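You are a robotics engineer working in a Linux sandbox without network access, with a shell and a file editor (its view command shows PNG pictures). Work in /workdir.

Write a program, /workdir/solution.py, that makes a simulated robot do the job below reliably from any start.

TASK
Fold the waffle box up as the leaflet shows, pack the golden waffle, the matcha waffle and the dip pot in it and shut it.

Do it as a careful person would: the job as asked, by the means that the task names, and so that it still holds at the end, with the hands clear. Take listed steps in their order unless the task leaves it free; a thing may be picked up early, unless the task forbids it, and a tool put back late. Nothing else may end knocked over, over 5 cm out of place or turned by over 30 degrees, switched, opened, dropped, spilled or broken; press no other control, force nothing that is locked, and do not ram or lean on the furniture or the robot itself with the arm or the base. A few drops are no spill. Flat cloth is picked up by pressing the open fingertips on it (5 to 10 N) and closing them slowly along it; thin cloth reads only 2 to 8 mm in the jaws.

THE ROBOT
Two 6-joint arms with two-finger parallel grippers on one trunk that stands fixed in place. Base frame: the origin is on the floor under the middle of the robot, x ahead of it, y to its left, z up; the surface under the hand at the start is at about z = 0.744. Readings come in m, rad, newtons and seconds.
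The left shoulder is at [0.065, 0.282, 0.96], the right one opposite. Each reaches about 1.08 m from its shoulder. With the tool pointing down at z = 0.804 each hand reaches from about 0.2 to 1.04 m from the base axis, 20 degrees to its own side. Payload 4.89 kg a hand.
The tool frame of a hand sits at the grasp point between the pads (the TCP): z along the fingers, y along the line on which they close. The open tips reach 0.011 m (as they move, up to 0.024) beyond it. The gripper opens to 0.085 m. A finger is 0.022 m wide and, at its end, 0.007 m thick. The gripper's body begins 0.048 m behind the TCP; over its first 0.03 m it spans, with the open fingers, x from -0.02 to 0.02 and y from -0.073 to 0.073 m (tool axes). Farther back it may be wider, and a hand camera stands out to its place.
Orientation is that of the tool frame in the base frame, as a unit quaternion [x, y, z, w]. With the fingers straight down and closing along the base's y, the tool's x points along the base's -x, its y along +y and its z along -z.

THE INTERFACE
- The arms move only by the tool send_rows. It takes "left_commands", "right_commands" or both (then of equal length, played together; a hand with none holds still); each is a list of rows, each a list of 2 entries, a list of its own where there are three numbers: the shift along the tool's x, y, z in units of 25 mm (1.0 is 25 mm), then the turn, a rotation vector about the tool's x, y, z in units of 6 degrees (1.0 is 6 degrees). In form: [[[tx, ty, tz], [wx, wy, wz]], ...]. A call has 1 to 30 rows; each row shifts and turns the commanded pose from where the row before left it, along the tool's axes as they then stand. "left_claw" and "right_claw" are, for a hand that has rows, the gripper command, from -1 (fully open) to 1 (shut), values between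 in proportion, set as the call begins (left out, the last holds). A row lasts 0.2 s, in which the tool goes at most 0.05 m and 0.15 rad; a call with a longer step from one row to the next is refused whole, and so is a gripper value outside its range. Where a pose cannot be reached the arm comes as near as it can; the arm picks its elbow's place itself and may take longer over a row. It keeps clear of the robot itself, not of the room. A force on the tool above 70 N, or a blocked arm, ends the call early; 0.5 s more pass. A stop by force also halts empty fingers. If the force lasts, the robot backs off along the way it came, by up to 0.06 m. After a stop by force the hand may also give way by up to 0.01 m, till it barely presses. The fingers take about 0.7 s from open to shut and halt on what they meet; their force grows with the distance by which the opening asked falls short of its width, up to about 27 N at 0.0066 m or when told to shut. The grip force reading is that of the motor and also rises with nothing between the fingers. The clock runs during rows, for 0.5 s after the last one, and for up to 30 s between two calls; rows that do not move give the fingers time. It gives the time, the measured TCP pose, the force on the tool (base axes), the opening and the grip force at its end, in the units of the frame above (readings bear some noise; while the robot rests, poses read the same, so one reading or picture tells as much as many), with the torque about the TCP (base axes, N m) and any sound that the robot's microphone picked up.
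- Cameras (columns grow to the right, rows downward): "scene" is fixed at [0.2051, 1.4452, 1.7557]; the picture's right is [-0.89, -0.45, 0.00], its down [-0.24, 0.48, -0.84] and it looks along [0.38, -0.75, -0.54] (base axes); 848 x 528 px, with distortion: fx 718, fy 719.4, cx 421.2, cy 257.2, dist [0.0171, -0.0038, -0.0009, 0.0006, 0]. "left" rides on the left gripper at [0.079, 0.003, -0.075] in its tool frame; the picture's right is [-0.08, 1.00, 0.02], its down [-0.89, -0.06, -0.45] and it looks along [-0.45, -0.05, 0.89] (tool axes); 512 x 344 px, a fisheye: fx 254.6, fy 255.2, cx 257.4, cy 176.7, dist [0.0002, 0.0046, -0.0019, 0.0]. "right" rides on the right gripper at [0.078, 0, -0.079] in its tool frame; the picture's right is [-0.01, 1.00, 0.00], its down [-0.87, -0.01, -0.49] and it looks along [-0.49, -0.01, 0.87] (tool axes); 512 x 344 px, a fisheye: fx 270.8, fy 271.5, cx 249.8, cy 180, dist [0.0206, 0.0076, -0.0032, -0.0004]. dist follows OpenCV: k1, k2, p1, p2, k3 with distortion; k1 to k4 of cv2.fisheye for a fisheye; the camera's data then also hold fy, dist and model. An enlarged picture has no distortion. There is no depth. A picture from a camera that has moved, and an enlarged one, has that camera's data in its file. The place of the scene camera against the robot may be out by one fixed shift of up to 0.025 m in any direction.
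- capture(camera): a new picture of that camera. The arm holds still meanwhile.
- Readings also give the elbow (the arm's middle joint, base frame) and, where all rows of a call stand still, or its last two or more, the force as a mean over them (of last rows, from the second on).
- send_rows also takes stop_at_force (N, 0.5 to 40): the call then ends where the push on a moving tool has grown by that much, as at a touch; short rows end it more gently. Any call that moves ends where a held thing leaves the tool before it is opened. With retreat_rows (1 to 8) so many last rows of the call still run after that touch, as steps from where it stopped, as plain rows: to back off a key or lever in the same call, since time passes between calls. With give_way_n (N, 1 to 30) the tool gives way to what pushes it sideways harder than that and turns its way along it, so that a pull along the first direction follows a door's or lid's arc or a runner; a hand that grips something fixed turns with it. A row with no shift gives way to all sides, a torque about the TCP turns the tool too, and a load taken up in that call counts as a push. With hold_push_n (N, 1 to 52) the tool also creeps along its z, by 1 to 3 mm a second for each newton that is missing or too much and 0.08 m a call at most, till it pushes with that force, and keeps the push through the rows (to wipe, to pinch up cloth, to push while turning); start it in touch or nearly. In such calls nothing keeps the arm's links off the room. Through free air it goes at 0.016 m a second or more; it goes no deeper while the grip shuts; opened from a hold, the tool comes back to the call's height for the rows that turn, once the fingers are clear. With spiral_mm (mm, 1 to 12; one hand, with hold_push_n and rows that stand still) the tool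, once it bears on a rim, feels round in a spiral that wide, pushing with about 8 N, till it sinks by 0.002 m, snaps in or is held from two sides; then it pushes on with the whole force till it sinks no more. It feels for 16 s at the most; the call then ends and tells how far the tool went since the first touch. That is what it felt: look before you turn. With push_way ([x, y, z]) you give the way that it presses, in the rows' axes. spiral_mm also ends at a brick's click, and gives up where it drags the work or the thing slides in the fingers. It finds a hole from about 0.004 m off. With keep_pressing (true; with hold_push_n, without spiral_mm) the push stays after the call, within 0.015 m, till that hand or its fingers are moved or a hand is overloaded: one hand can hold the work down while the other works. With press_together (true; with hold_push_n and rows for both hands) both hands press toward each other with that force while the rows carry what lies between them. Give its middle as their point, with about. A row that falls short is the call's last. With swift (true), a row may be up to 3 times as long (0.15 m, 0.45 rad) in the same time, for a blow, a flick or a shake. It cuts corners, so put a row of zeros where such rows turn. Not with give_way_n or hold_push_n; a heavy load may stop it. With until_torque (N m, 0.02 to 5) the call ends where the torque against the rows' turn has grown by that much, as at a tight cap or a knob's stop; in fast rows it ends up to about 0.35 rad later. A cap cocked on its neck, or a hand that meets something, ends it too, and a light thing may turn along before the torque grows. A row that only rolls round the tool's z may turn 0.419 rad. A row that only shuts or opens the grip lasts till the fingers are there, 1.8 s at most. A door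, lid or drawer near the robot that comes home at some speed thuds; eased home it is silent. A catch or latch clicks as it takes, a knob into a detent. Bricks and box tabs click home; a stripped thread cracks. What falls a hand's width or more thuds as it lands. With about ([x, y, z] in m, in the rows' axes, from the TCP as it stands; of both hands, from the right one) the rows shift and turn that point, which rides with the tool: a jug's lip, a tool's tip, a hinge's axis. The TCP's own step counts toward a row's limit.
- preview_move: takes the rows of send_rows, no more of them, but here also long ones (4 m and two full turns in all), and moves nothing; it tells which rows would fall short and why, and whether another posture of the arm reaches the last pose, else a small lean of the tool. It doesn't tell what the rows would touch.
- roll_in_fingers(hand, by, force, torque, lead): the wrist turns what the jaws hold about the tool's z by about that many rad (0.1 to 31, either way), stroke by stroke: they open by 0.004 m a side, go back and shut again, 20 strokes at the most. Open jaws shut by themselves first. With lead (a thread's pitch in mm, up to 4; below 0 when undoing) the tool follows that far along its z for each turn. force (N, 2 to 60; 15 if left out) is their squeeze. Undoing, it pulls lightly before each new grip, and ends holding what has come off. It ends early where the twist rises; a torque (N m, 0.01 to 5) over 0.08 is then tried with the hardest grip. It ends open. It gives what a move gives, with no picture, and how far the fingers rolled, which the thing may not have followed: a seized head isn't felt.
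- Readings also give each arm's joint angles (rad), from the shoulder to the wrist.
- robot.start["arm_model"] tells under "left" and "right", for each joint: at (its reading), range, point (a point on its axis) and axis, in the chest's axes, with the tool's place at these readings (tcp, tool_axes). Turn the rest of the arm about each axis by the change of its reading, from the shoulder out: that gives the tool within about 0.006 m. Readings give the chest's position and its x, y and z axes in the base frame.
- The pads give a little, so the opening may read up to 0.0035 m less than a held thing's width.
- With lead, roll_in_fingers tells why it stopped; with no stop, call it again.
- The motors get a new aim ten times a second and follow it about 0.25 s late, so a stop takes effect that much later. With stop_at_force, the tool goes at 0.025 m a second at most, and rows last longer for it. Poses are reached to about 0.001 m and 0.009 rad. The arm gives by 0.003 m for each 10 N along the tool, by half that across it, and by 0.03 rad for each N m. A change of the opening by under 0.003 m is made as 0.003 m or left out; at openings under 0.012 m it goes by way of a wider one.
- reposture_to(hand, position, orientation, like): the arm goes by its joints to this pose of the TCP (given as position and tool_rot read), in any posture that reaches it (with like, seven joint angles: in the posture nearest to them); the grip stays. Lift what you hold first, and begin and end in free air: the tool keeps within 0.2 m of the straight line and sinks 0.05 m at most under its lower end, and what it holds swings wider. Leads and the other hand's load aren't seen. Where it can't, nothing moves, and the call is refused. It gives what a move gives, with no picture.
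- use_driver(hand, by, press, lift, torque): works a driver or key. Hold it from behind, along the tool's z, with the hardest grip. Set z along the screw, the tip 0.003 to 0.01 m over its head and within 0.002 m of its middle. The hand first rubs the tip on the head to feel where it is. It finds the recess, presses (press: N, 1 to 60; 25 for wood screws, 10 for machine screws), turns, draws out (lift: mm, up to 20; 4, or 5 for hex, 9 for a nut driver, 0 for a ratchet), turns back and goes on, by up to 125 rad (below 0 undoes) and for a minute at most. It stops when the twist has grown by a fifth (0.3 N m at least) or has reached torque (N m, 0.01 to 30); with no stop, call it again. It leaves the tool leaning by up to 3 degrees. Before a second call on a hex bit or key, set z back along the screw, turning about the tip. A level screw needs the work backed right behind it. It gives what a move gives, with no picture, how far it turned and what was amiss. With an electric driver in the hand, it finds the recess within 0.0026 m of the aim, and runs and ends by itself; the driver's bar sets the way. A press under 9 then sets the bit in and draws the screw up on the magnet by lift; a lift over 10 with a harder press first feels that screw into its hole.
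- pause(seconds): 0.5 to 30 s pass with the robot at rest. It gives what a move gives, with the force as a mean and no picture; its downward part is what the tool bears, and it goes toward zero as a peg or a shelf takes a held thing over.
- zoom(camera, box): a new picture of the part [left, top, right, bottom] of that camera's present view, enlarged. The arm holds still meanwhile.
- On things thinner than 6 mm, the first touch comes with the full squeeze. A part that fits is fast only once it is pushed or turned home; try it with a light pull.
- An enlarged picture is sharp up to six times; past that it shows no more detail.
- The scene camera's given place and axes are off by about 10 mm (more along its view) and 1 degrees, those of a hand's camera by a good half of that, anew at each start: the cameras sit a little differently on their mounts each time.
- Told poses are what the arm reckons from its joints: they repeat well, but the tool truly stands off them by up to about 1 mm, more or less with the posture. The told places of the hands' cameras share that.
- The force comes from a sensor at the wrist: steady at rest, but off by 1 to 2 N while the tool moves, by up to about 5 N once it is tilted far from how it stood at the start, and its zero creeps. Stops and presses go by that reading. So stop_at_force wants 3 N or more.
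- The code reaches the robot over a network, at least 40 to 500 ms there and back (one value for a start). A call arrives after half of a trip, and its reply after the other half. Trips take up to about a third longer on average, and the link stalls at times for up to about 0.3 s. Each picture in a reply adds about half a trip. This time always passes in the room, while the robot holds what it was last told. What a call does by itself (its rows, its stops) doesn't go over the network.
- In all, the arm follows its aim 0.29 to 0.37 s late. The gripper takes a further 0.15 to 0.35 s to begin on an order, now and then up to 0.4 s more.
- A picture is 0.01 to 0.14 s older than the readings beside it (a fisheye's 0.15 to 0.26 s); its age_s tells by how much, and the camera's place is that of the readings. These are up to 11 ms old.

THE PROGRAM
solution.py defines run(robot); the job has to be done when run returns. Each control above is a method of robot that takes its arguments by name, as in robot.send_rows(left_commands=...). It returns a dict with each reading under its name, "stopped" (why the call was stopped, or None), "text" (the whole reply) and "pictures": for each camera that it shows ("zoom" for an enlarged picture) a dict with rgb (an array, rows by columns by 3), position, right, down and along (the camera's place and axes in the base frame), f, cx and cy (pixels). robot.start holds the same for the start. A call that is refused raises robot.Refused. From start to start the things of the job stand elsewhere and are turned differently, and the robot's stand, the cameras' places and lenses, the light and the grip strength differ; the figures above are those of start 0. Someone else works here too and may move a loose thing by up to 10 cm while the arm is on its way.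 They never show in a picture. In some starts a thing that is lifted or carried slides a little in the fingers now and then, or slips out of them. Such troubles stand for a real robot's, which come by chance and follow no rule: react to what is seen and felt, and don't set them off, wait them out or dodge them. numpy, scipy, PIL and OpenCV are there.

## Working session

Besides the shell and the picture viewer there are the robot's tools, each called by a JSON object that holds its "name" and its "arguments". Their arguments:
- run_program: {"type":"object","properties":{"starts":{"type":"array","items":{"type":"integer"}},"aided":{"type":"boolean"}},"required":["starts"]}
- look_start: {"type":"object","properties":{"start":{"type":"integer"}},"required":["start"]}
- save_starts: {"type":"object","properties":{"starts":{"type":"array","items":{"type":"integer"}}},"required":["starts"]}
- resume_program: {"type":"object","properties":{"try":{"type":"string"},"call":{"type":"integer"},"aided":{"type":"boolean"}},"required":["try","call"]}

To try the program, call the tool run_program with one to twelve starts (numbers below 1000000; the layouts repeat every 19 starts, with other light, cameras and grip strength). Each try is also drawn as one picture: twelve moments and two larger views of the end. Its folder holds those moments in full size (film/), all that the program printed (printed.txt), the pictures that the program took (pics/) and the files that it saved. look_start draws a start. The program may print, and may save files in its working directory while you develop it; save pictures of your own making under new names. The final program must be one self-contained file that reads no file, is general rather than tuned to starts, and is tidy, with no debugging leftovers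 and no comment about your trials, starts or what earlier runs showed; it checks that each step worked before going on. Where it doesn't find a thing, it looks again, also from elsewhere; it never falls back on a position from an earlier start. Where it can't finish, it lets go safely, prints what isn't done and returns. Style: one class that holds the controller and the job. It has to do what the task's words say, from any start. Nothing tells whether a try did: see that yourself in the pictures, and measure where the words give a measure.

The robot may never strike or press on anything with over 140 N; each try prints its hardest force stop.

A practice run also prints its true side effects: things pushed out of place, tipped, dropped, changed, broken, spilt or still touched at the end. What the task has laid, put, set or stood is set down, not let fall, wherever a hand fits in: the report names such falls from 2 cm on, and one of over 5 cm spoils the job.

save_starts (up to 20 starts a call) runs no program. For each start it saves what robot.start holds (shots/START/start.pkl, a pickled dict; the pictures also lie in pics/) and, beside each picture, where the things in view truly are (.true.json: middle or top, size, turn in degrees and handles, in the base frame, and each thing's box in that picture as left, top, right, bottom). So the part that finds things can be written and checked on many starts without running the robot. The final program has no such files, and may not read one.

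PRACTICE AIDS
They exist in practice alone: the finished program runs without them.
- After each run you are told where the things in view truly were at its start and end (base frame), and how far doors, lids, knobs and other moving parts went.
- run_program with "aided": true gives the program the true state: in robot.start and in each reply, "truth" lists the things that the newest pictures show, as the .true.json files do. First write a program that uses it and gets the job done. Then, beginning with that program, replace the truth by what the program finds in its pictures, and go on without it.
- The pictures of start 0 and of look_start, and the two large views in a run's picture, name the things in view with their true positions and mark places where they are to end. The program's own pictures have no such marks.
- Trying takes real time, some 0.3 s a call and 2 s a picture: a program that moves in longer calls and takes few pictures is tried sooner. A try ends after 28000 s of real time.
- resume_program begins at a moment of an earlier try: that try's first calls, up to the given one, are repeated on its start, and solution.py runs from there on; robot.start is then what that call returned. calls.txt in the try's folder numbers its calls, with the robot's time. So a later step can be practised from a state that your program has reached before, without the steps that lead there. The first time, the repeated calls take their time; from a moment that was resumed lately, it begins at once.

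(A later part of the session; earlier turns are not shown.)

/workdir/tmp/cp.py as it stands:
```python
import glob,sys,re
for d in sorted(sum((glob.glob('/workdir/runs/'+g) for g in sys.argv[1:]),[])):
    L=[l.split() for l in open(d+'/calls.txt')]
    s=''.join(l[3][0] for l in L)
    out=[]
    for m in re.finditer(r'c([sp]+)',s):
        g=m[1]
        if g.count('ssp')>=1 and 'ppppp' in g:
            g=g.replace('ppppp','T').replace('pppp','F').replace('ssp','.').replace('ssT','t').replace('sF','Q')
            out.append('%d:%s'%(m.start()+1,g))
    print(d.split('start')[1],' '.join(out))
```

View /workdir/tmp/sheet.png

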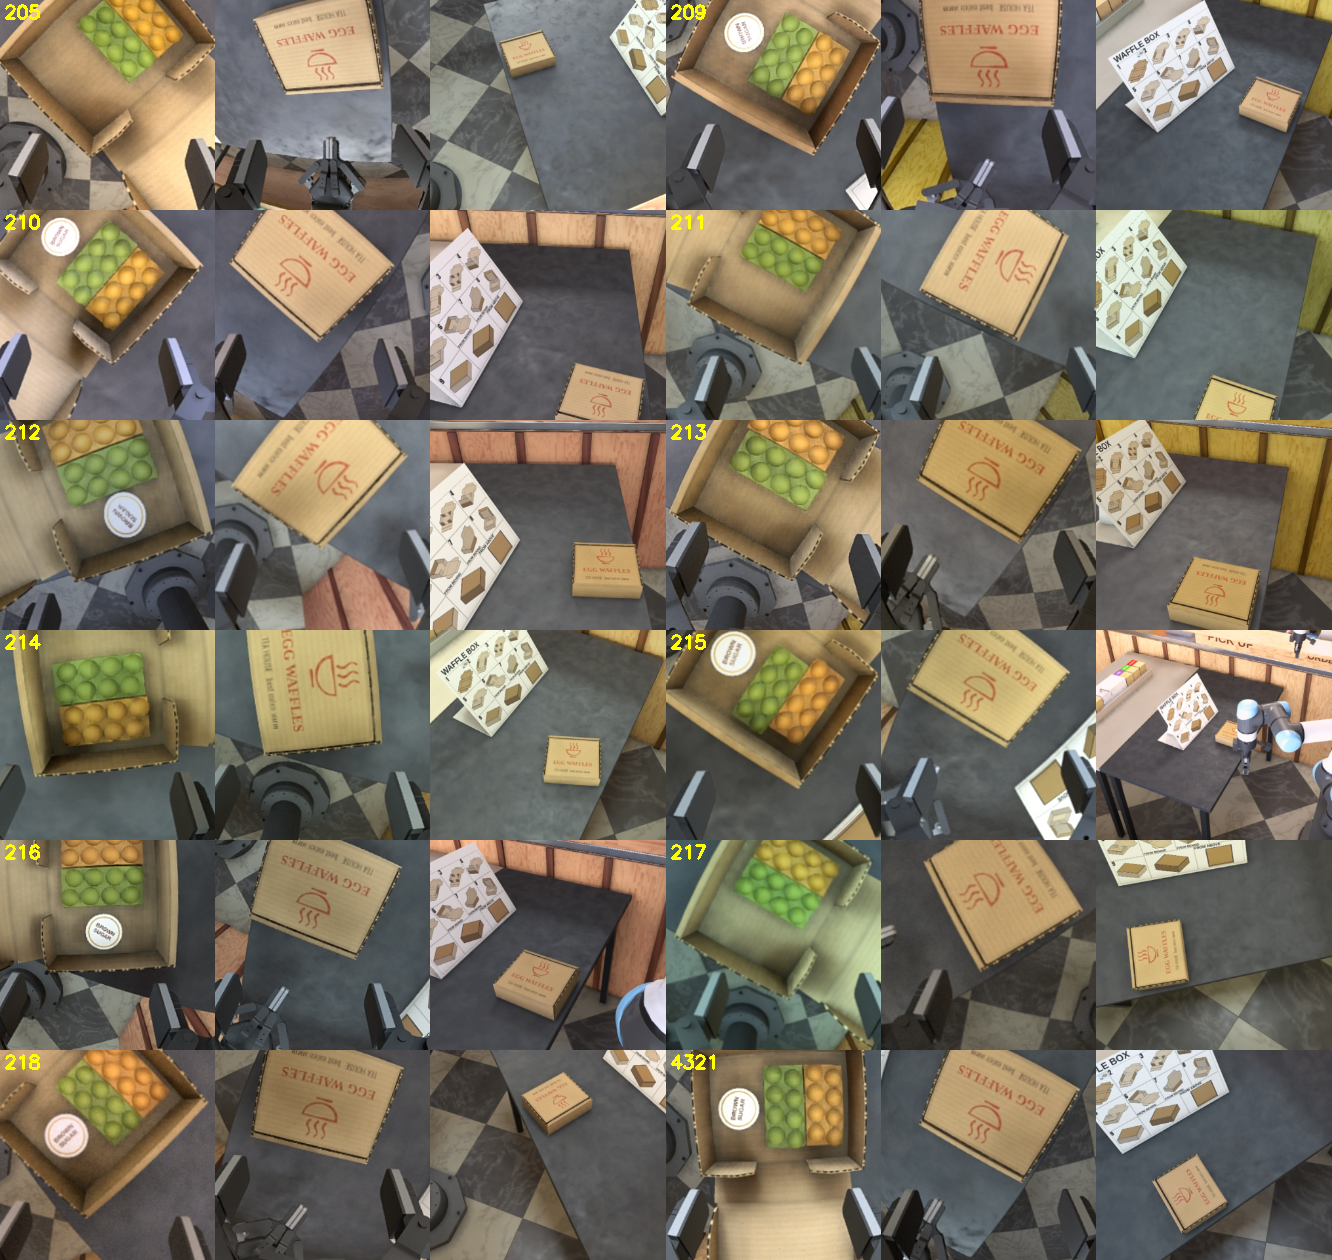

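```bash
cd /workdir
sed -n 1,135p src/f_pack.py; grep -n "def set_grip" -A14 src/b_motion.py; grep -n "def grip_force" -A8 src/*.py; sed -n 710,750p runs/082_start212/calls.txt
```

```text
    # ------------------------------------------------------------------ packing

    def grasps(self, food, frame, slack=24, rise=35, off_middle=0):
        """The poses on a food that lies in this frame, by hand, grip and spin; those that score above 0 will do."""
        width, spins = food.size[1], range(0, 360, 15 if food.name == 'dip pot' else 180)
        grips = [tool(vec(off_middle, 0, 3 + 8 * cos(lean) + 11 * sin(lean) + abs(sin(cant)) * (width / 2 + 7)),
                      turn(X, cant) @ turn(Y, lean) @ turn(Z, roll) @ DOWN, Z * (tip_length(width) - 8))
                 for lean, cant, roll in GRIPS]
        frames = np.array([[rigid(up * Z) @ frame @ level(vec(0, 0, 0, spin)) for up in (0, rise)] for spin in spins])
        poses = frames @ np.array(grips)[:, None, None]
        rooms = np.reshape([self.room_for(arm_shape(hand, poses, width + slack), self.card_blocks()[1:], 0)
                            for hand in HANDS], (2, len(GRIPS), len(spins), 2)).min(3)
        rows = np.reshape([stances(hand, np.concatenate(poses[:, :, 0])) for hand in HANDS], (*rooms.shape, 7))
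        return SimpleNamespace(poses=poses[:, :, 0], frames=frames[:, 0], stances=rows, rise=rise, width=width + slack,
                               scores=rooms + 20 * np.sign(rooms - 2) - abs(GRIPS) @ vec((0.2,), (0.5,), (0,)))

    def best_grip(self, picks, puts):
        """The score of the best grip that does for both ends with little turning between them, and those ends."""
        change = picks.stances[:, :, :, None] - puts.stances[:, :, None]
        scores = np.minimum(picks.scores[:, :, :, None], puts.scores[:, :, None])
        scores -= np.maximum(scores, 0) * np.tanh(0.8 * norm(change[..., 3:6], axis=-1) + abs(change[..., 6]) / 1000)
        scores *= 1 - 0.2 * self.retries * np.random.default_rng(self.retries).random(scores.shape)
        hand, grip, *spins = np.unravel_index(scores.argmax(), scores.shape)
        pick, put = (SimpleNamespace(hand=HANDS[hand], pose=end.poses[grip, spin], frame=end.frames[spin],
                                     rise=end.rise, width=end.width) for end, spin in zip((picks, puts), spins))
        return scores.max(), pick, put

    def free_frames(self, food):
        """Frames on bare table in which the food could be set down, in easy reach."""
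        blocks = self.room_blocks()[1:] + self.card_blocks() + self.food_blocks()
        spots = self.table_top(70)[4:, 1:4].reshape(-1, 3)
        spots = spots[np.min([block_gaps(spots + up * Z, blocks) for up in (0, 60, 120)], 0) > 80]
        spots = sorted(spots, key=lambda spot: max(norm(spot - ARM_BASE * MIRROR[hand]) for hand in HANDS))
        yaws = range(0, 180, 180 if food.name == 'dip pot' else 30)
        return [level(np.r_[spot, yaw]) for spot in spots[:7] for yaw in yaws]

    def grip_force(self, hand, count=4):
        """The mean of so many readings of the grip's force."""
        readings = []
        for _ in range(count):
            self.pause(0.5)
            readings.append(self.reply[hand + '_grasp_force'])
        return np.mean(readings)

    def creep_up(self, hand, widest, force):
        """Shut the jaws in small steps till they bear on a food with this force; jaws that aim past it crush it."""
        for opening in np.arange(widest, widest - 9.5, -0.3):
            self.set_grip(hand, opening + 3.6)  # the jaws make a small change only by way of a wider opening
            self.set_grip(hand, opening)
            if self.grip_force(hand, 1) > 0.15 and self.grip_force(hand) > force:
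                return opening
        raise RuntimeError('the jaws find nothing')

    def grip_gently(self, hand, food):
        """Just touch the pot. Tighten on a waffle by the jaws' least step, and begin anew only if it gives way."""
        pot, opening = food.name == 'dip pot', food.size[1] + 1.5
        for _ in range(3):
            opening = self.creep_up(hand, opening, 1 if pot else 0.55)
            food.size[1] = opening + 1
            if pot:
                break
            opening -= 3.1
            self.set_grip(hand, opening)
            if self.grip_force(hand) > 0.45:
                break
        self.note('touch at %.1f, squeeze %.1f, %.1f N' % (food.size[1] - 1, food.size[1] - 1 - self.grip[hand], self.reply[hand + '_grasp_force']))  #dbg

    def feel_food(self, hand, food):
        if self.grip_force(hand) < 0.3:
            raise RuntimeError(f'the {food.name} has slipped out')

    def ease(self, hand, pose):
        """Go toward a pose slowly enough not to dent a food that is in the way. Tells whether the hand got there."""
        for _ in range(6):
            before = self.pose(hand)
            if not self.move({hand: [pose]}, step=1, stop_at_force=3.5):
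                return True
            if norm((self.pose(hand) - before)[:3, 3]) < 2:
                break
        return False

    def lower(self, hand, pose):
        if not self.ease(hand, pose):
            raise RuntimeError(f'something is under the {hand} hand')

    def take_hold(self, food, pick):
        """Come down round a food, if it is still there, and grip it."""
        hand = pick.hand
        self.park(OTHER[hand])
        self.travel(hand, rigid(pick.rise * Z) @ pick.pose, pick.width)
        if food.name not in self.packed:
            shift = self.food_shift(hand, food, pick.frame)
            if shift is None or norm(shift) > 8 + 4 * self.retries:
                raise RuntimeError(f'the {food.name} has moved')
        self.lower(hand, pick.pose)
        self.grip_gently(hand, food)

    def drag(self, food, pick, shift):
        """Take hold of a food and shift it where it lies."""
        self.take_hold(food, pick)
        self.ease(pick.hand, rigid(shift) @ pick.pose)
        self.set_grip(pick.hand, pick.width)
        self.nudge(pick.hand, pick.rise * Z)

    def set_down(self, put, shift=0):
        """Lower the food from above its place, less its shift in the fingers, and let go of it."""
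        pose = rigid(1.5 * Z - shift) @ put.pose
        self.move({put.hand: [rigid(put.rise * Z) @ pose]})
        self.ease(put.hand, pose)
        landed = self.pose(put.hand)[2, 3] < pose[2, 3] + 10
        if landed:
            self.set_grip(put.hand, self.carried.size[1] + 8)
            self.carried = None
        self.move({put.hand: [rigid(put.rise * Z) @ pose]}, step=10)
        if not landed:
            raise RuntimeError('something is in the way of the food')

    def carry(self, food, pick, put):
        """Take a food from one place to another. If that goes wrong, put it back."""
        hand = pick.hand
        self.take_hold(food, pick)
        self.carried = SimpleNamespace(size=food.size, pose=inv(pick.pose) @ pick.frame)
        try:
            self.nudge(hand, pick.rise * Z, step=8, wait=3, resumes=0)
            self.feel_food(hand, food)
            self.travel(hand, rigid(put.rise * Z) @ put.pose)
            self.feel_food(hand, food)
            shift = None if food.name == 'dip pot' else self.food_shift(hand, food, self.pose(hand) @ self.carried.pose)
            slid = 0 if shift is None else shift @ put.frame[:3, 0]
            self.set_down(put, put.frame[:3, 0] * slid * (abs(slid) > 6))
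        finally:
            if self.carried and self.grip_force(hand) > 0.3:
                self.travel(hand, rigid(pick.rise * Z) @ pick.pose)
                self.set_down(pick)
85:    def set_grip(self, hand, width):
86-        self.move({hand: [self.aim[hand]]}, grip={hand: width}, wait=2 if abs(width - self.grip[hand]) < 30 else 4)
87-
88-    @contextmanager
89-    def pinching(self, hand, width):
90-        """Shut the jaws on card, and open them to this width afterward whatever happens."""
91-        self.set_grip(hand, 0)
92-        try:
93-            yield
94-        finally:
95-            self.set_grip(hand, width)
96-
97-    def pause(self, seconds):
98-        self.reply = self.robot.pause(seconds=seconds)
99-
src/f_pack.py:38:    def grip_force(self, hand, count=4):
src/f_pack.py-39-        """The mean of so many readings of the grip's force."""
src/f_pack.py-40-        readings = []
src/f_pack.py-41-        for _ in range(count):
src/f_pack.py-42-            self.pause(0.5)
src/f_pack.py-43-            readings.append(self.reply[hand + '_grasp_force'])
src/f_pack.py-44-        return np.mean(readings)
src/f_pack.py-45-
src/f_pack.py-46-    def creep_up(self, hand, widest, force):
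710 1862.6 s send_rows
711 1863.9 s send_rows
712 1864.0 s capture
713 1870.8 s send_rows
714 1872.9 s send_rows
715 1874.9 s send_rows
716 1876.7 s send_rows
717 1877.8 s pause
718 1879.2 s send_rows
719 1880.5 s send_rows
720 1881.6 s pause
721 1882.7 s pause
722 1883.8 s pause
723 1884.9 s pause
724 1886.1 s pause
725 1887.5 s send_rows
726 1888.9 s send_rows
727 1890.0 s pause
728 1892.0 s send_rows
729 1893.5 s send_rows
730 1894.6 s pause
731 1895.9 s send_rows
732 1897.2 s send_rows
733 1898.3 s pause
734 1899.7 s send_rows
735 1901.0 s send_rows
736 1902.1 s pause
737 1903.2 s pause
738 1904.3 s pause
739 1905.4 s pause
740 1906.5 s pause
741 1907.8 s send_rows
742 1909.6 s send_rows
743 1910.7 s pause
744 1911.8 s pause
745 1912.9 s pause
746 1914.0 s pause
747 1915.1 s pause
748 1916.4 s send_rows
749 1917.7 s send_rows
750 1918.8 s pause
```

```bash
cd /workdir && sed -n 135,330p src/f_pack.py; cat resume.sh build.sh; cat dev/x5.py; ls dev
```

```text
                self.set_down(pick)
            self.carried = None

    def turn_waffle(self, food):
        """Push or rake one end of a waffle round the other with a fingertip, so that a hand can take it."""
        def handiness(frame):
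            return max(self.grasps(food, frame, off_middle=off).scores.max() - off / 2 for off in (0, 30))

        things = self.room_blocks()[1:] + self.food_blocks()
        outline = vec(*product((-0.5, 0, 0.5), (-0.5, 0.5), (0, 1))) * food.size
        ways, before = [], handiness(level(food.place))
        for end, side, angle in product((-1, 1), (-1, 1), (25, 45, 60, 75)):
            pivot, spot = -45 * end * X, vec(end * (food.size[0] / 2 - 13), side * food.size[1] / 2, 0)
            frames = np.array([level(food.place) @ tool(pivot, turn(Z, -end * side * part), pivot)
                               for part in np.linspace(0, angle, 5)])
            swept = np.concatenate([apply(frame, outline) for frame in frames[1:]])
            gain = handiness(frames[-1]) - before
            from_edge = apply(inv(level(self.corner)), swept)[:, 0].min()
            if gain < 0 or block_gaps(swept, things).min() < 8 or from_edge < 15:
                continue
            points, normals = frames[:, :3, 3] + frames[:, :3, :3] @ spot, side * frames[:, :3, 1]
            for hand, swing, tilt, roll in product(HANDS, range(-165, 181, 15), (0, 25, 40, 55), (0, 180)):
                rotation = turn(Z, heading(normals[2]) + swing) @ turn(Y, tilt) @ turn(Z, roll) @ DOWN
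                low = 4 + tilt / 8
                overreach = (WAFFLE_HEIGHT - low) * np.maximum(normals @ rotation[:, 2], 0) / cos(tilt)
                stages = (0, 0, 40), (0, 8 - tilt / 6, low), *product(range(1, 5), (0,), (low,)), (4, 0, 40)
                poses = [fingertip(points[k] + (gap + overreach[k]) * normals[k] + (up + 11 * sin(tilt)) * Z,
                                   normals[k], rotation) for k, gap, up in stages]
                shape = arm_shape(hand, poses, 0)
                if self.room_for(shape, [], 0).min() > 0:
                    ways.append(SimpleNamespace(hand=hand, poses=poses, shape=shape, swept=swept,
                                                cost=tilt / 10 + 3 * abs(sin(swing)) - gain))
                    ways[-1].turned = frames[-1], (angle, swing, tilt)  #dbg
        if not ways:
            raise RuntimeError(f'no hand reaches the {food.name}')
        ways = sorted(ways, key=lambda way: way.cost)[:30]

        def planner(_):
            card = self.card_blocks()
            for way in ways:
                way.room = min(self.room_for(way.shape, card, 0).min(), block_gaps(way.swept, card).min() - 8)
                way.score = way.room + 15 * np.sign(way.room) - (way.cost - ways[0].cost) / 2
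            return max(ways, key=lambda way: way.score)

        way = self.make_room(planner)
        self.note('turn %s room %.0f cost %.0f' % (way.hand, way.room, way.cost - before), way.turned[1])  #dbg
        self.turned = way.turned[0]  #dbg
        self.park(OTHER[way.hand])
        self.travel(way.hand, way.poses[0], 0)
        self.lower(way.hand, way.poses[1])
        self.move({way.hand: way.poses[2:-1]}, step=3, stop_at_force=5)
        self.log('turned', way.hand)  #dbg
        self.nudge(way.hand, 35 * Z)

    def bring_in_reach(self, food):
        """Slide the box out of the way, or draw a waffle nearer by its end, or else turn it."""
        def planner(_):
            room = max(self.grasps(food, level(food.place), off_middle=off).scores.max() - off / 3 for off in offsets)
            return SimpleNamespace(score=room, room=room)

        offsets = (0,) if food.name == 'dip pot' else (0, 30)
        with suppress(RuntimeError):
            self.make_room(planner)
        if food.name == 'dip pot' or self.grasps(food, level(food.place)).scores.max() > 0:
            return
        picks = self.grasps(food, level(food.place), off_middle=30)
        score, pick, _ = self.best_grip(picks, picks)
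        if score < 0:
            return self.turn_waffle(food)
        draws = [rigid(turn(Z, bearing) @ vec(60, 0, 2)) for bearing in range(0, 360, 30)]
        draw = max(draws, key=lambda draw: min(
            self.grasps(food, draw @ level(food.place), off_middle=30).scores.flat[picks.scores.argmax()] + 15,
            self.grasps(food, draw @ level(food.place)).scores.max()))
        self.note('draw', pick.hand, '%.0f' % score, draw[:2, 3])  #dbg
        self.drag(food, pick, draw[:3, 3])
        food.place[:2] += draw[:2, 3]

    def slot(self, food):
        """The frame in the box in which a food is set down, beside those that are packed."""
        across = 20
        if self.packed:
            edge = min(self.far * other.place[0] - other.size[1] / 2 for other in self.packed.values())
            if food.name == 'dip pot':
                across = max(edge - food.size[1] / 2 - 6, (edge - PACKING_SPAN - 1) / 2)
            else:
                across = min(edge - food.size[1] / 2 - 20, -21)
        return self.box @ level(vec(self.far * across, 2, 3, 90))

    def pack(self, name):
        """Set a food down in the box; first turn it or move it on the table if no one grip does for that.

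        One that has slipped into the box is set in its place too, if a hand fits round it.
        """
        self.let_go()
        for _ in range(6):
            food = self.find_food(name)
            inside = self.lies_in_box(food)
            food.place[2] += 3 * inside
            picks = self.grasps(food, level(food.place), 14 if inside else 24)
            puts = self.grasps(food, self.slot(food), 2, 35 if inside else 70)
            score, pick, put = self.best_grip(picks, puts)
            square = name == 'dip pot' or abs(cos(food.place[3] - self.place[3])) < 0.5
            if inside and square and (score < 15 or self.retries > 2):
                return self.find_packed(self.nearest(food.place[:3]), name)
            self.note('direct %s %.0f pick %.0f put %.0f' % (pick.hand, score, picks.scores.max(), puts.scores.max()))  #dbg
            if picks.scores.max() < 0:
                self.bring_in_reach(food)
                continue
            goal = puts
            for stage in [self.grasps(food, frame) for frame in self.free_frames(food) if score < 15]:
                staged = 0.7 * min(self.best_grip(picks, stage)[0], 0.7 * self.best_grip(stage, puts)[0])
                if staged > score:
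                    score, goal = staged, stage
            if score < 0:
                break
            _, pick, put = self.best_grip(picks, goal)
            self.note('stage %s %.0f' % (pick.hand, score)) if goal is not puts else 0  #dbg
            self.carry(food, pick, put)
            food.place = np.r_[put.frame[:3, 3], heading(put.frame[:, 0])]
            if goal is puts:
                return self.find_packed(put.hand, name)
        raise RuntimeError(f"the {name} can't be brought to the box")

    def lies_in_box(self, food):
        return abs(apply(inv(self.box), food.place[:3])).max() < 75

    def find_packed(self, hand, name):
        """Make sure by sight that a food lies on the box's floor, and note where."""
        self.inspect(hand)
        views, floor = [], apply(self.box, vec(*product((-70, 0, 70), (-55, 0, 55), (10,))))
        for distance in (240, 290, 200):
            views.append(self.look(hand, floor, distance, views))
            food = self.spot_food(views[-1], name, 3)
            if food and self.lies_in_box(food):
                self.note('packed', food.size, self.food_error(name, level(food.place)))  #dbg
                food.size = (self.foods.pop(name, None) or self.packed[name]).size
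                food.place = np.r_[apply(inv(self.box), food.place[:3]), food.place[3] - self.place[3]]
                self.note('  at', food.place)  #dbg
                self.packed[name] = food
                return food
        raise RuntimeError(f'the {name} is not in the box')

    def push_aside(self, name):
        """Push a waffle in the box to the far side, to make room for what comes next."""
        food = self.packed[name]
        start = self.far * food.place[0] - food.size[1] / 2 - 7 - 27 * abs(cos(food.place[3]))
        end = PACKING_SPAN - 2 - sum(other.size[1] for other in self.packed.values())
        stages = (start, 75), (start, 5.5), (end, 5.5), (end - 6, 5.5), (end - 6, 75)
        ways = self.strokes(self.near + ' side', [(-80.5 - edge, up, 0) for edge, up in stages], 0,
                            rolls=(0, 180), shifts=(-self.far * food.place[1],), leans=(0,))
        for way in ways:
            way.width = 40
        way = self.rank(ways, self.card_blocks())[0]
        if self.retries or way.room < 2:
            way = self.team_up(ways, ON_WALL)
        else:
            self.park(OTHER[way.hand])
        self.travel(way.hand, self.box @ way.poses[0], way.width)
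        self.lower(way.hand, self.box @ way.poses[1])
        self.ease(way.hand, self.box @ way.poses[2])
        self.log('pushed', way.hand)  #dbg
        self.nudge(way.hand, -6 * self.far * X)
        self.nudge(way.hand, 70 * Z)
        food.place[0] = self.far * (end + food.size[1] / 2)
        food = self.find_packed(way.hand, name)
        if self.far * food.place[0] - food.size[1] / 2 < end - 4:
            raise RuntimeError(f'the {name} leaves no room')

    def draw_in(self, name):
        """If the pot lies where the lid's wing is to come down, draw it toward the waffles."""
        def excess(food):
            return abs(food.place[0]) + food.size[1] / 2 - PACKING_SPAN

        food, allowed = self.packed[name], 2 + 3 * self.retries
        if excess(food) > allowed:
            picks = self.grasps(food, self.box @ level(food.place), 12, 70)
            _, pick, _ = self.best_grip(picks, picks)
            self.drag(food, pick, (excess(food) + 2) * self.far * self.box[:3, 0] + Z)
            if excess(self.find_packed(pick.hand, name)) > allowed:
                raise RuntimeError(f'the {name} is in the way of the lid')

    # ------------------------------------------------------------------ shutting

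    def raise_lid(self, names):
        """Lift the open lid till its creases keep it high enough for a hand to get behind it."""
        wall, lid = self.angles['back wall'], self.angles['lid']
        if wall + lid > 55:
            return
        bends = [(wall - 6, lid), (66, lid + 8), (90, 35)]
        arc = [(out, max(up, 8), tilt) for out, up, tilt in scooping((53.2, 125), bends)]
        away = [(arc[0][0] + 70, arc[0][1], 55), (arc[0][0] + 80, arc[0][1] + 40, 45)]
        way = self.team_up(self.strokes('back wall', away + arc[::-3], 75), ON_WALL, **dict(zip(names, (90, 35))))
        self.enter(way, away[1], 75)
        self.angles.update(zip(names, (50, 15)))
        self.sweep(way, away[:1] + arc, 75, step=20)
        self.pause(10)
#!/bin/bash
# usage: resume.sh run view dev/file.py ; prints the call to resume from
cd /workdir; python3 tmp/embed.py $1 $2 && ./build.sh tmp/state.py "${@:3}"
#!/bin/bash
cd /workdir
if [ "$1" = final ]; then cat src/[a-z]_*.py | grep -v '#dbg$' > solution.py
else cat src/[a-z]_*.py src/dbg.py "$@" > solution.py; fi
python3 -m py_compile solution.py
def trial(s):
    s.run()
base.py
e1.py
e2.py
e3.py
r.py
r_close.py
vis.py
x1.py
x10.py
x11.py
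x12.py
x13.py
x14.py
x15.py
x16.py
x17.py
x2.py
x3.py
x4.py
x5.py
x6.py
x7.py
x8.py
x9.py
```

```bash
cd /workdir && ls runs/063_start*/ | head -12; grep -h -i "creep\|touch\|crack" runs/063_start*/log.txt runs/063_start*/*/log.txt 2>/dev/null | cut -c1-260 | head -60
```

```text
runs/063_start10/:
calls.txt
film
film.png
log.txt
pics
printed.txt
solution.py
view001.pkl
view002.pkl

runs/063_start103/:
```

```bash
cd /workdir && sed -n 1,135p src/b_motion.py; cat src/dbg.py
```

```text
    # ------------------------------------------------------------------ moving

    def pose(self, hand):
        rotation = Rotation.from_quat(self.reply[hand + '_tool_rot']).as_matrix()
        return rigid(1000 * np.array(self.reply[hand + '_position']), rotation)

    def width(self, hand):
        return 1000 * self.reply[hand + '_gripper_width']

    def force(self, hand):
        """The force on the tool since it was last in free air, in the box's axes."""
        return (self.reply[hand + '_ft_force'] - self.tare[hand]) @ self.box[:3, :3]

    def spot(self, hand, spot=TIP):
        """Where a spot of the tool is, in the box frame."""
        return apply(inv(self.box) @ self.pose(hand), spot)

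    def move(self, paths, step=40, grip=None, wait=1, resumes=2, **options):
        """Take the hands together through their lists of poses. Returns why they stopped, if so.

        They go on after the jaws have lost touch with something, or after a jolt to the hand that holds the box.
        """
        self.grip.update(grip or {})
        tracks = {hand: [self.aim[hand]] for hand in paths}
        for goals in zip(*paths.values()):
            legs = [inv(track[-1]) @ goal for track, goal in zip(tracks.values(), goals)]
            legs = [(leg[:3, 3], Rotation.from_matrix(leg[:3, :3]).as_rotvec()) for leg in legs]
            count = 1 + int(max(max(norm(shift) / step, norm(spin) / 0.14) for shift, spin in legs))
            for track, (shift, spin) in zip(tracks.values(), legs):
                track += [track[-1] @ rigid(shift * t, Rotation.from_rotvec(spin * t).as_matrix())
                          for t in np.arange(1, count + 1) / count]
        for track in tracks.values():
            track += track[-1:] * wait
        for first in range(0, len(track) - 1, 30):
            call = dict(options)
            for hand in tracks:
                part = tracks[hand][first:first + 31]
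                rows = [inv(a) @ b for a, b in zip(part, part[1:])]
                call[hand + '_commands'] = [
                    [np.round(row[:3, 3] / 25, 7).tolist(),
                     np.round(Rotation.from_matrix(row[:3, :3]).as_rotvec(degrees=True) / 6, 7).tolist()]
                    for row in rows]
                if first == 0 and hand in (grip or {}):
                    call[hand + '_claw'] = float(np.clip(1 - 2 * grip[hand] / OPEN, -1, 1))
            try:
                self.reply = self.robot.send_rows(**call)
            except self.robot.Refused as refusal:
                return str(refusal)
            self.clicks += self.reply['text'].partition('heard:')[2].partition('\n')[0].count('click')
            self.heard_log()  #dbg
            stopped = self.reply['stopped'] or ('out of reach' if 'short by' in self.reply['text'] else None)
            for hand in tracks:
                self.aim[hand] = self.pose(hand) if stopped else tracks[hand][first:first + 31][-1]
            if stopped:
                [self.log('stop', hand) for hand in HANDS if 'limit' in stopped]  #dbg
                self.keep_holding(paths)
                jolted = self.holder and self.holder.hand not in paths and f'({self.holder.hand} hand)' in stopped
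                if not resumes or not (jolted or 'left the tool' in stopped):
                    return stopped
                done = first + np.argmin([norm(pose - self.aim[hand]) for pose in track[first:first + 31]])
                rest = {hand: track[done:] for hand, track in tracks.items()}
                return self.move(rest, step, grip, 0, resumes - 1, **options)
        return None

    def keep_holding(self, moving):
        """A stop also ends the push of the hand that holds the box down; take that up again."""
        if self.holder and self.holder.hand not in moving:
            hand = self.holder.hand
            if self.force(hand)[2] < self.holder.hold.force / 2:
                goal, self.aim[hand] = self.aim[hand], self.pose(hand)
                self.move({hand: [goal]}, step=4)

    def run_path(self, hand, path, width=None, **options):
        """Take one hand through poses in the box frame."""
        grip = None if width is None else {hand: width}
        stopped = self.move({hand: [self.box @ pose for pose in path]}, grip=grip, **options)
        if stopped:
            raise RuntimeError(f'the {hand} arm stopped: {stopped}')

    def nudge(self, hand, shift, **options):
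        """Shift a hand's aim along the box's axes."""
        self.run_path(hand, [rigid(shift) @ inv(self.box) @ self.aim[hand]], **options)

    def set_grip(self, hand, width):
        self.move({hand: [self.aim[hand]]}, grip={hand: width}, wait=2 if abs(width - self.grip[hand]) < 30 else 4)

    @contextmanager
    def pinching(self, hand, width):
        """Shut the jaws on card, and open them to this width afterward whatever happens."""
        self.set_grip(hand, 0)
        try:
            yield
        finally:
            self.set_grip(hand, width)

    def pause(self, seconds):
        self.reply = self.robot.pause(seconds=seconds)

    def leaflet_sheet(self):
        """The pose of the leaflet's middle, with x up the sheet and z out of its face."""
        return level(self.leaflet) @ rigid(0, turn(Y, -LEAFLET_SLOPE)) @ rigid(X * LEAFLET_LENGTH / 2)

    def room_blocks(self):
        """Table, leaflet, counter and its shelf; until these are found, all as low as the leaflet."""
        if self.leaflet is None:
            return [(rigid((1300, 0, self.place[2])), vec(1000, 3000, LEAFLET_LENGTH * sin(LEAFLET_SLOPE)))]
        return [(rigid((0, 0, self.place[2] - 500)), vec(3000, 3000, 500)),
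                (self.leaflet_sheet(), vec(LEAFLET_LENGTH, LEAFLET_WIDTH, 0) / 2 + 6),
                (level(self.corner) @ rigid((0, -500, 0)), vec(3000, 500, 370)),
                (level(self.corner) @ rigid((0, -500, 350)), vec(3000, 600, 28))]

    def card_blocks(self, **changes):
        """The box's panels as blocks, with these fold angles changed."""
        poses = panel_poses(self.box, {**self.angles, **changes})
        return [(poses[name] @ rigid((panel.corners.min(0) + panel.corners.max(0)) / 2),
                 np.ptp(panel.corners, axis=0) / 2 + 1.5 * Z) for name, panel in PANELS.items()]

    def food_blocks(self):
        """The foods, but for the one that is being worked on."""
        return [(frame @ level(food.place) @ rigid(Z * food.size[2] / 2), food.size / 2)
                for frame, foods in ((np.eye(4), self.foods), (self.box, self.packed))
                for name, food in foods.items() if name != self.subject]

    def shape(self, hand):
        return arm_shape(hand, self.pose(hand), self.width(hand))

    @staticmethod
    def clearance(shape, blocks, other=None, skip=0):
        """Room to spare at each pose of an arm, not counting its first balls (skip)."""
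        gaps = (block_gaps(shape.centres[:, skip:], blocks) - shape.radii[skip:]).min(1)
        if other is not None:
            gaps = np.minimum(gaps, 0.6 * arm_gaps(shape, other))
        return np.minimum(gaps, shape.spare)



import pickle, time, traceback
np.set_printoptions(suppress=True, linewidth=200, precision=1)
_f = open("log.txt", "w"); VERBOSE = True
def _note(s, *a): print('%.0f' % s.reply.get('time_s', 0), *a, file=_f, flush=True)
def _heard(s):
    ex = [l for l in s.reply['text'].split('\n') if l and not l.startswith(('left_', 'right_', 'chest', 'time_s', 'stops so')) and 'joints allow' not in l]
    if ex: s.note('>>', [e[:150] for e in ex])
def _truth(s, name, r=None):
    for t in (r or s.reply).get('truth', []):
        if t['name'] == name: return t
def _box_error(s):
    t = s.truth('waffle box')
    if not t: return ''
    return 'true-est %s yaw %.1f t%g' % (apply(inv(s.box), np.array(t['centre']) * 1e3) - 1.5 * Z, wrap(t['yaw'] - s.place[3]), t['tilt'])
def _true_angles(s):
    return ' '.join(''.join(w[0] for w in t['name'].split()[2:]).upper() + '=%g' % t['now'] for t in sorted(s.reply.get('truth', []), key=lambda t: t['name']) if 'now' in t and abs(t['now'] - s.last.get(t['name'], 0)) > .7 and not s.last.update({t['name']: t['now']}))
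def _log(s, tag, h, spot=TIP):
    s.note(tag, h[0], 'at', s.spot(h, spot), 'err', (s.pose(h) - s.aim[h])[:3, 3] @ s.box[:3, :3], 'F', s.force(h), 'w%.1f' % s.width(h), s.true_angles(), s.box_error())
def _keep(s, view):
    s.kept = getattr(s, 'kept', 0) + 1
    state = {k: v for k, v in s.__dict__.items() if k not in ('robot', 'reply', 'lens', 'mask')}
    v = dict(view.__dict__); v.pop('rgb'); v['lens'] = dict(v['lens'])
    pickle.dump((v, state, s.reply.get('truth')), open('view%03d.pkl' % s.kept, 'wb'))
    s.note('view', s.kept, view.camera)
for _k, _v in dict(note=_note, heard_log=_heard, truth=_truth, box_error=_box_error, true_angles=_true_angles, log=_log, keep=_keep, last={}).items():
    setattr(WaffleBoxJob, _k, _v)

def run(robot):
    s = WaffleBoxJob(robot)
    if 'STATE_' in globals():
        import base64, zlib
        s.__dict__.update(pickle.loads(zlib.decompress(base64.b64decode(STATE_)))); s.angles = {**dict.fromkeys(PANELS, 0), **s.angles}; s.retries = 0; s.pause(0.5)
        if s.holder: s.holder.hold = next((h for h in (ON_LID, ON_WALL) if hasattr(s.holder, 'hold') and np.array_equal(h.spots, s.holder.hold.spots)), ON_FLOOR)
    try: trial(s)
    except Exception as e: s.note('EXC', repr(e), [(f.name, f.lineno) for f in traceback.extract_tb(e.__traceback__)[2:]])
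ROOMS_=[[[749.0, 220.0, 744.0, -37.0], [636.7, -574.4, 744.0, 2.0], [995.9, 163.4, 744.0, -13.8]], [[839.0, 11.0, 741.0, 169.0], [593.5, -650.4, 741.0, 1.0], [1024.9, -15.9, 741.0, -9.1]], [[812.0, 155.0, 748.0, 7.0], [997.9, -439.7, 748.0, 33.0], [1068.1, 319.8, 748.0, 34.5]], [[778.0, -195.0, 748.0, -24.0], [519.5, -725.8, 748.0, -7.5], [1050.3, -45.6, 748.0, -21.8]], [[775.0, 21.0, 741.0, -175.0], [596.0, -668.6, 741.0, 0.5], [1006.0, -180.5, 741.0, 4.2]], [[829.0, 152.0, 734.0, 31.0], [714.0, -547.0, 734.0, 11.5], [1058.5, 101.3, 734.0, 14.9]], [[777.0, 12.0, 732.0, -2.0], [604.2, -712.2, 732.0, -2.5], [962.9, -20.4, 732.0, -5.5]], [[702.0, 353.0, 733.0, 53.0], [904.6, -147.4, 733.0, 39.5], [858.1, 542.9, 733.0, 41.0]], [[786.0, 224.0, 745.0, 158.0], [650.0, -580.0, 745.0, 1.5], [1000.0, 150.0, 745.0, 1.0]], [[703.0, 255.0, 741.0, 20.0], [930.0, -350.0, 741.0, 29.0], [994.9, 341.5, 741.0, 44.0]], [[805.0, 22.0, 732.0, 149.0], [451.6, -680.2, 732.0, -12.5], [960.5, -159.5, 732.0, -21.1]], [[760.0, 197.0, 733.0, 12.0], [703.2, -558.7, 733.0, 11.0], [1038.8, 46.6, 733.0, -4.8]], [[779.0, -97.0, 738.0, 157.0], [456.4, -810.0, 738.0, -11.5], [1008.6, -226.4, 738.0, -12.6]], [[849.0, -61.0, 749.0, 157.0], [518.9, -774.1, 749.0, -11.0], [1025.0, -254.6, 749.0, -27.5]], [[752.0, 183.0, 742.0, 29.0], [689.8, -560.8, 742.0, 6.5], [1120.5, 126.0, 742.0, 8.4]], [[809.0, 232.0, 735.0, 155.0], [763.0, -507.8, 735.0, 10.5], [1144.9, 171.8, 735.0, 10.9]], [[756.0, -2.0, 745.0, -1.0], [677.1, -598.1, 745.0, 7.0], [1012.1, 15.0, 745.0, 3.2]], [[827.0, 318.0, 739.0, 36.0], [787.3, -422.5, 739.0, 15.0], [1042.5, 231.4, 739.0, 21.0]], [[754.0, 427.0, 742.0, 77.0], [898.5, -88.9, 742.0, 42.5], [880.6, 605.7, 742.0, 35.8]]]
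def true_foods(s,r=None):
    for n in FOODS:
        t=s.truth(n,r)
        if t: s.foods[n]=SimpleNamespace(name=n,place=vec(t['centre'][0]*1e3,t['centre'][1]*1e3,t['foot_top_z'][0]*1e3,t['yaw']),size=np.array(t['size'])*1e3)
def true_place(s):
    t=s.truth('waffle box'); s.place=np.r_[np.array(t['centre'])*1e3-1.5*Z,t['yaw']]; s.place[:3]=apply(s.box,.8*Y)
def cheat(s):
    for h in HANDS: s.view(h,s.robot.start['pictures'][h])
    true_place(s); true_foods(s)
    _,s.corner,s.leaflet=map(np.array,min(ROOMS_,key=lambda r:norm(r[0][:2]-s.place[:2])+abs(wrap(r[0][3]-s.place[3]))))
    s.corner[2]=s.leaflet[2]=s.place[2]
def _trace(s, way, w):
    s.note(' sw', way.hand[0], s.reached(way, w), 'F', s.load(way), s.true_angles(), *(['H', s.force(s.holder.hand), s.box_error()[8:]] if VERBOSE and s.holder else []))
def truth_angles(s, r=None):
    out = {}
    for t in (r or s.reply).get('truth', []):
        if 'now' in t: out[t['name'][11:].replace('lid wing', 'wing').replace('lid flap', 'flap')] = t['now']
    return out
def _angle_error(s, names):
    a = truth_angles(s)
    return ' '.join('%s %.0f/%s' % (''.join(w[0] for w in n.split()).upper(), s.angles[n], '%.0f' % a[n] if n in a else '?') for n in names)
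WaffleBoxJob.angle_error = _angle_error
def _food_error(s, name, pose):
    t = s.truth(name)
    if not t: return name[0] + ':?'
    return '%s: true-est %s yaw %.0f t%g %s' % (name[0], apply(inv(pose), np.r_[t['centre'][:2], t['foot_top_z'][0]] * 1e3), wrap(t['yaw'] - heading(pose[:, 0]), 180), t['tilt'], np.int32(np.array(t['size']) * 1e3 + .5))
WaffleBoxJob.food_error = _food_error
WaffleBoxJob.trace = _trace
def why(s, ways, n=2):
    table, *room = s.room_blocks(); out = []
    for h in HANDS:
      for w in [w for w in s.rank(ways, s.card_blocks()) if w.hand == h][:n]:
        g = lambda b, k: (block_gaps(w.shape.centres[:, k:], b) - w.shape.radii[k:])
        f = lambda a, k=0: '%.0f@%s' % (a.min(), ','.join(str(i + (k if j else 0)) for j, i in enumerate(np.unravel_index(a.argmin(), a.shape))))
        out.append('%s c%.0f: sp %s leaf %s ctr %s tab %s card %s' % (w.hand[0], w.cost, f(w.shape.spare), f(g(room[:1], 0)), f(g(room[1:], 0)), f(g([table], 6), 6), f(g(s.card_blocks(), 12), 12)))
    return '\n    ' + '\n    '.join(out) + '\n'
```

```bash
cd /workdir && cat dev/x10.py | head -50; for d in runs/063_*; do echo $d; grep -v "view\|>>" $d/log.txt | grep -i " d\b\|pot\|d:" | cut -c1-330 | head -4; done | head -50; grep -l "crack" runs/0[6-9]*/log.txt; grep -h "touch at.*squeeze 0.0" runs/0[6-7]*/log.txt | wc -l
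```

```text
def trial(s):
    h='right'; s.grip[h]=41
    def rep(t): s.note(t,s.pose(h)[:3,3],s.reply[h+'_ft_force'],s.reply[h+'_torque'],s.reply[h+'_joint angles'],'%.1f'%s.width(h),s.reply[h+'_grasp_force'])
    rep('start'); s.view('right')
    p=s.robot.zoom(camera='scene',box=[380,60,660,300])['pictures']['zoom']; cv2.imwrite('z.png',p['rgb'][...,::-1])
    s.robot.send_rows(right_commands=[[[0,0,0],[0,0,0]]]*3,right_claw=-0.7); s.pause(1); rep('open')
runs/063_start10
95 d l8: -0.3/0.08 0.0/0.05 0.3/0.08 0.6/0.82 0.9/0.57 1.2/0.60 1.5/2.08 | w0.80 [-0.2  0.2  0.1] t0 F1.9 | [-0.7 -0.6  0.8] t0 F2.2
165 d l20: -0.3/0.10 0.0/0.10 0.3/0.03 0.6/0.03 0.9/1.48 | w1.10 [ 0.  -0.1 -0.2] t0 F1.1 | [-0.3 -0.3  0.4] t0 F1.3
234 d l40: -0.3/0.05 0.0/0.03 0.3/0.08 0.6/0.05 0.9/1.40 | w1.30 [-0.1 -0.2  0.6] t0 F1.0 | [-0.1  0.1  0.4] t0 F1.0
runs/063_start103
87 d l30: -0.3/0.05 0.0/0.08 0.3/0.10 0.6/0.45 0.9/0.28 1.2/0.20 1.5/2.35 | w0.40 [ 0.1  0.2 -0.3] t0 F2.2 | [ 0.1 -0.2 -0.5] t0 F2.5
182 d l21: -0.3/0.15 0.0/0.17 0.3/0.33 0.6/0.15 0.9/0.20 1.2/0.05 1.5/0.75 1.8/0.88 2.1/2.65 | w1.10 [0.  0.1 0.5] t0 F2.4 | [ 0.6 -0.1 -0.1] t0 F2.5
246 d l40: -0.3/0.05 0.0/0.17 0.3/0.05 0.6/0.20 0.9/1.43 | w1.50 [-0.2  0.  -0.4] t0 F1.2 | [-0.3  0.3  0.5] t0 F1.1
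runs/063_start108
105 d l20: -0.3/0.10 0.0/0.05 0.3/0.05 0.6/0.60 0.9/0.30 1.2/0.17 1.5/1.82 | w1.10 [-0.2  0.   0.1] t0 F1.5 | [-0.4  0.2  0. ] t0 F1.5
190 d l20: -0.3/0.10 0.0/0.03 0.3/0.05 0.6/0.03 0.9/0.10 1.2/1.15 | w0.50 [ 0.1 -0.2  0.7] t0 F1.0 | [-0.1 -0.3  0. ] t0 F0.9
276 d l40: -0.3/0.03 0.0/0.08 0.3/0.08 0.6/0.05 0.9/0.08 1.2/1.20 | w1.10 [-0.1 -0.1  0.1] t0 F1.3 | [-0.1 -0.7  0.4] t0 F1.1
runs/063_start25
104 d l8: -0.3/0.15 0.0/0.03 0.3/0.05 0.6/0.40 0.9/0.08 1.2/0.05 1.5/0.85 1.8/0.95 2.1/0.45 2.4/1.27 | w1.00 [ 0.1 -0.2  0.1] t0 F1.4 | [0.2 0.1 0.1] t0 F1.1
185 d l20: -0.3/0.08 0.0/0.03 0.3/0.00 0.6/0.03 0.9/0.40 1.2/0.45 1.5/0.28 1.8/1.10 | w0.70 [ 0.2 -0.2 -0.4] t0 F0.9 | [-0.5 -0.4 -0.6] t0 F1.0
274 d l40: -0.3/0.03 0.0/0.05 0.3/0.05 0.6/0.47 0.9/0.22 1.2/0.25 1.5/0.70 1.8/0.53 2.1/1.67 | w0.10 [-0.7  0.  -0.5] t0 F1.7 | [-0.2  0.3 -0.7] t0 F1.2
runs/063_start95
98 d l0: -0.3/0.08 0.0/0.05 0.3/0.08 0.6/0.57 0.9/0.12 1.2/1.58 | w0.90 [ 0.2 -0.1 -0.4] t0 F1.6 | [0.1 0.6 0.1] t0 F1.7
197 d l20: -0.3/0.30 0.0/0.10 0.3/0.03 0.6/0.53 0.9/0.17 1.2/1.93 | w1.40 [ 0.1 -1.   0.5] t0 F1.6 | [ 0.5  0.  -0.3] t0 F1.7
284 d l40: -0.3/0.08 0.0/0.03 0.3/0.03 0.6/0.77 0.9/0.23 1.2/1.57 | w1.10 [-0.3  0.  -0.4] t0 F1.9 | [-0.1 -0.3 -0.2] t0 F1.7
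runs/061_start108/log.txt
71
```

```bash
cd /workdir && python3 tmp/cp.py '080*' '081*' | sed 's/ss[.t]*t//g' ; ls runs/082_start210/pics | grep png | tr '\n' ' '; grep -n capture runs/082_start210/calls.txt | awk '{print $1}' | cut -d: -f2 | tr '\n' ' '; cat tmp/ends.py
```

```text
190 439:QQQssQ 573:sQQQQ 704:QsQsssssss
191 443:QQssQ 538:QQQssQ 669:QssQssssssss
192 462:QQssQ 565:sQQQ 656:QQQ 753:QssQssssssss
193 482:QQssQ 578:Qsssssss 644:QQsQ 743:QQsQ 856:QsQssssssss
194 469:ssQQsQ 592:QQQ 676:QQssQ 788:QssQssssssss
195 412:QQQssQ 540:QQQssQ 660:QssQssssssss
196 461:QQssQ 565:QQssQ 703:QssQssssssss
197 528:QQQQ 617:QQQsQ 724:QssQssssssss
198 485:QQQssQ 601:QQQsQ 696:QQQssQ 815:QssQssssssss
199 438:QQsQ 522:QQQQ 626:QQsQ 759:QsQssssssss
200 439:QQQsQ 554:QQsQ 686:QssQssssssss
201 449:QQQ 562:QQQ 695:QsQsssssss 774:QsQssssssss
202 446:QQtQQssQ 585:QQQssQ 700:QssQssssssss
203 434:QQQsQ 508:QQQstpppssssss 621:QQQsQ 731:QssQssssssss
204 442:QQssQ 511:QQsQ 588:QQsQ 688:QsQssssssss
205 
206 418:QQQssQ 547:sQQQQ 626:QtQQQ 754:QssQssssssss
207 509:sQQQsQ 625:QQQsQ 699:QQsQ 830:QQssssssss
208 509:QQsQ 661:QQsQ 756:QsQsssssss
271828 442:sQsQtQQsQ 523:QQQsQ 618:sQQsQ 720:QssQssssssss
31337 462:QQsQ 588:QQssQ 702:QssQssssssss
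4321 477:QsQQsQ 584:QsQQQ 678:QQsQ 788:QssQssssssss
555555 437:QQssQ 520:QQQ 630:QQsQ 735:QssQssssssss
987654 454:QQQ 535:QQsQ 648:QQsQ 748:QQssQ 861:QssQssssssss
000_left.png 000_right.png 000_scene.png 001_left.png 002_right.png 009_left.png 013_left.png 016_left.png 017_right.png 023_right.png 026_right.png 028_right.png 029_left.png 036_right.png 039_right.png 042_right.png 049_left.png 052_left.png 056_left.png 074_left.png 101_left.png 1096_left.png 1098_left.png 1104_right.png 1107_right.png 111_left.png 1182_right.png 1191_right.png 1194_right.png 1196_right.png 1211_left.png 1213_left.png 1215_left.png 1221_right.png 1224_right.png 122_left.png 1290_right.png 1292_right.png 1294_right.png 1304_right.png 1306_right.png 1317_right.png 1319_right.png 1330_right.png 1332_right.png 1353_right.png 1356_right.png 136_left.png 164_left.png 171_left.png 181_left.png 192_right.png 207_right.png 210_right.png 224_right.png 241_left.png 255_left.png 269_left.png 283_left.png 296_left.png 311_left.png 347_left.png 359_left.png 369_left.png 380_right.png 392_right.png 395_right.png 410_left.png 435_left.png 447_left.png 449_left.png 462_right.png 482_right.png 491_left.png 494_left.png 505_right.png 512_right.png 522_left.png 525_left.png 528_right.png 531_right.png 611_left.png 613_left.png 617_right.png 620_right.png 682_left.png 684_left.png 690_right.png 693_right.png 767_left.png 769_left.png 774_right.png 777_right.png 844_right.png 852_right.png 855_right.png 943_right.png 951_right.png 953_right.png 955_right.png 969_left.png 971_left.png 973_left.png 979_right.png 982_right.png 1 2 7 10 12 13 17 19 21 22 26 28 30 35 37 40 54 76 84 93 105 130 136 145 155 168 171 183 199 211 224 237 249 264 298 309 319 329 341 343 358 382 393 395 407 426 435 437 448 455 464 467 470 473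 551 553 557 560 621 623 628 631 704 706 711 714 780 788 791 877 885 887 889 903 905 907 912 915 1028 1030 1036 1039 1113 1122 1124 1126 1141 1143 1145 1151 1154 1219 1221 1223 1233 1235 1245 1247 1258 1260 1281 1284 import glob,sys,cv2,numpy as np,os
tiles=[]
for d in sorted(sum((glob.glob('/workdir/runs/'+g) for g in sys.argv[1:]),[])):
    fs=sorted(glob.glob(d+'/pics/*.png'),key=lambda f:int(os.path.basename(f).split('_')[0]))
    def green(f):
        im=np.log(cv2.imread(f)[90:300,130:380].astype(float)+8); b,g,r=np.moveaxis(im,2,0)
        return ((g-b>.45)&(3*(r-g)-(g-b)/2<-.1)&(g>4)).sum()
    p=max(fs[-14:-3],key=green)
    a,b=(cv2.resize(cv2.imread(f)[60:344,110:400],(215,210)) for f in (p,fs[-1]))
    c=cv2.resize(cv2.imread(sorted(glob.glob(d+'/film/*'))[-1])[60:380,110:470],(236,210))
    t=np.hstack([a,b,c]); cv2.putText(t,d.split('start')[1],(4,18),0,.6,(0,255,255),2); tiles.append(t)
while len(tiles)%2: tiles.append(tiles[0]*0)
cv2.imwrite('/workdir/tmp/sheet.png',np.vstack([np.hstack(tiles[k:k+2]) for k in range(0,len(tiles),2)]))
```

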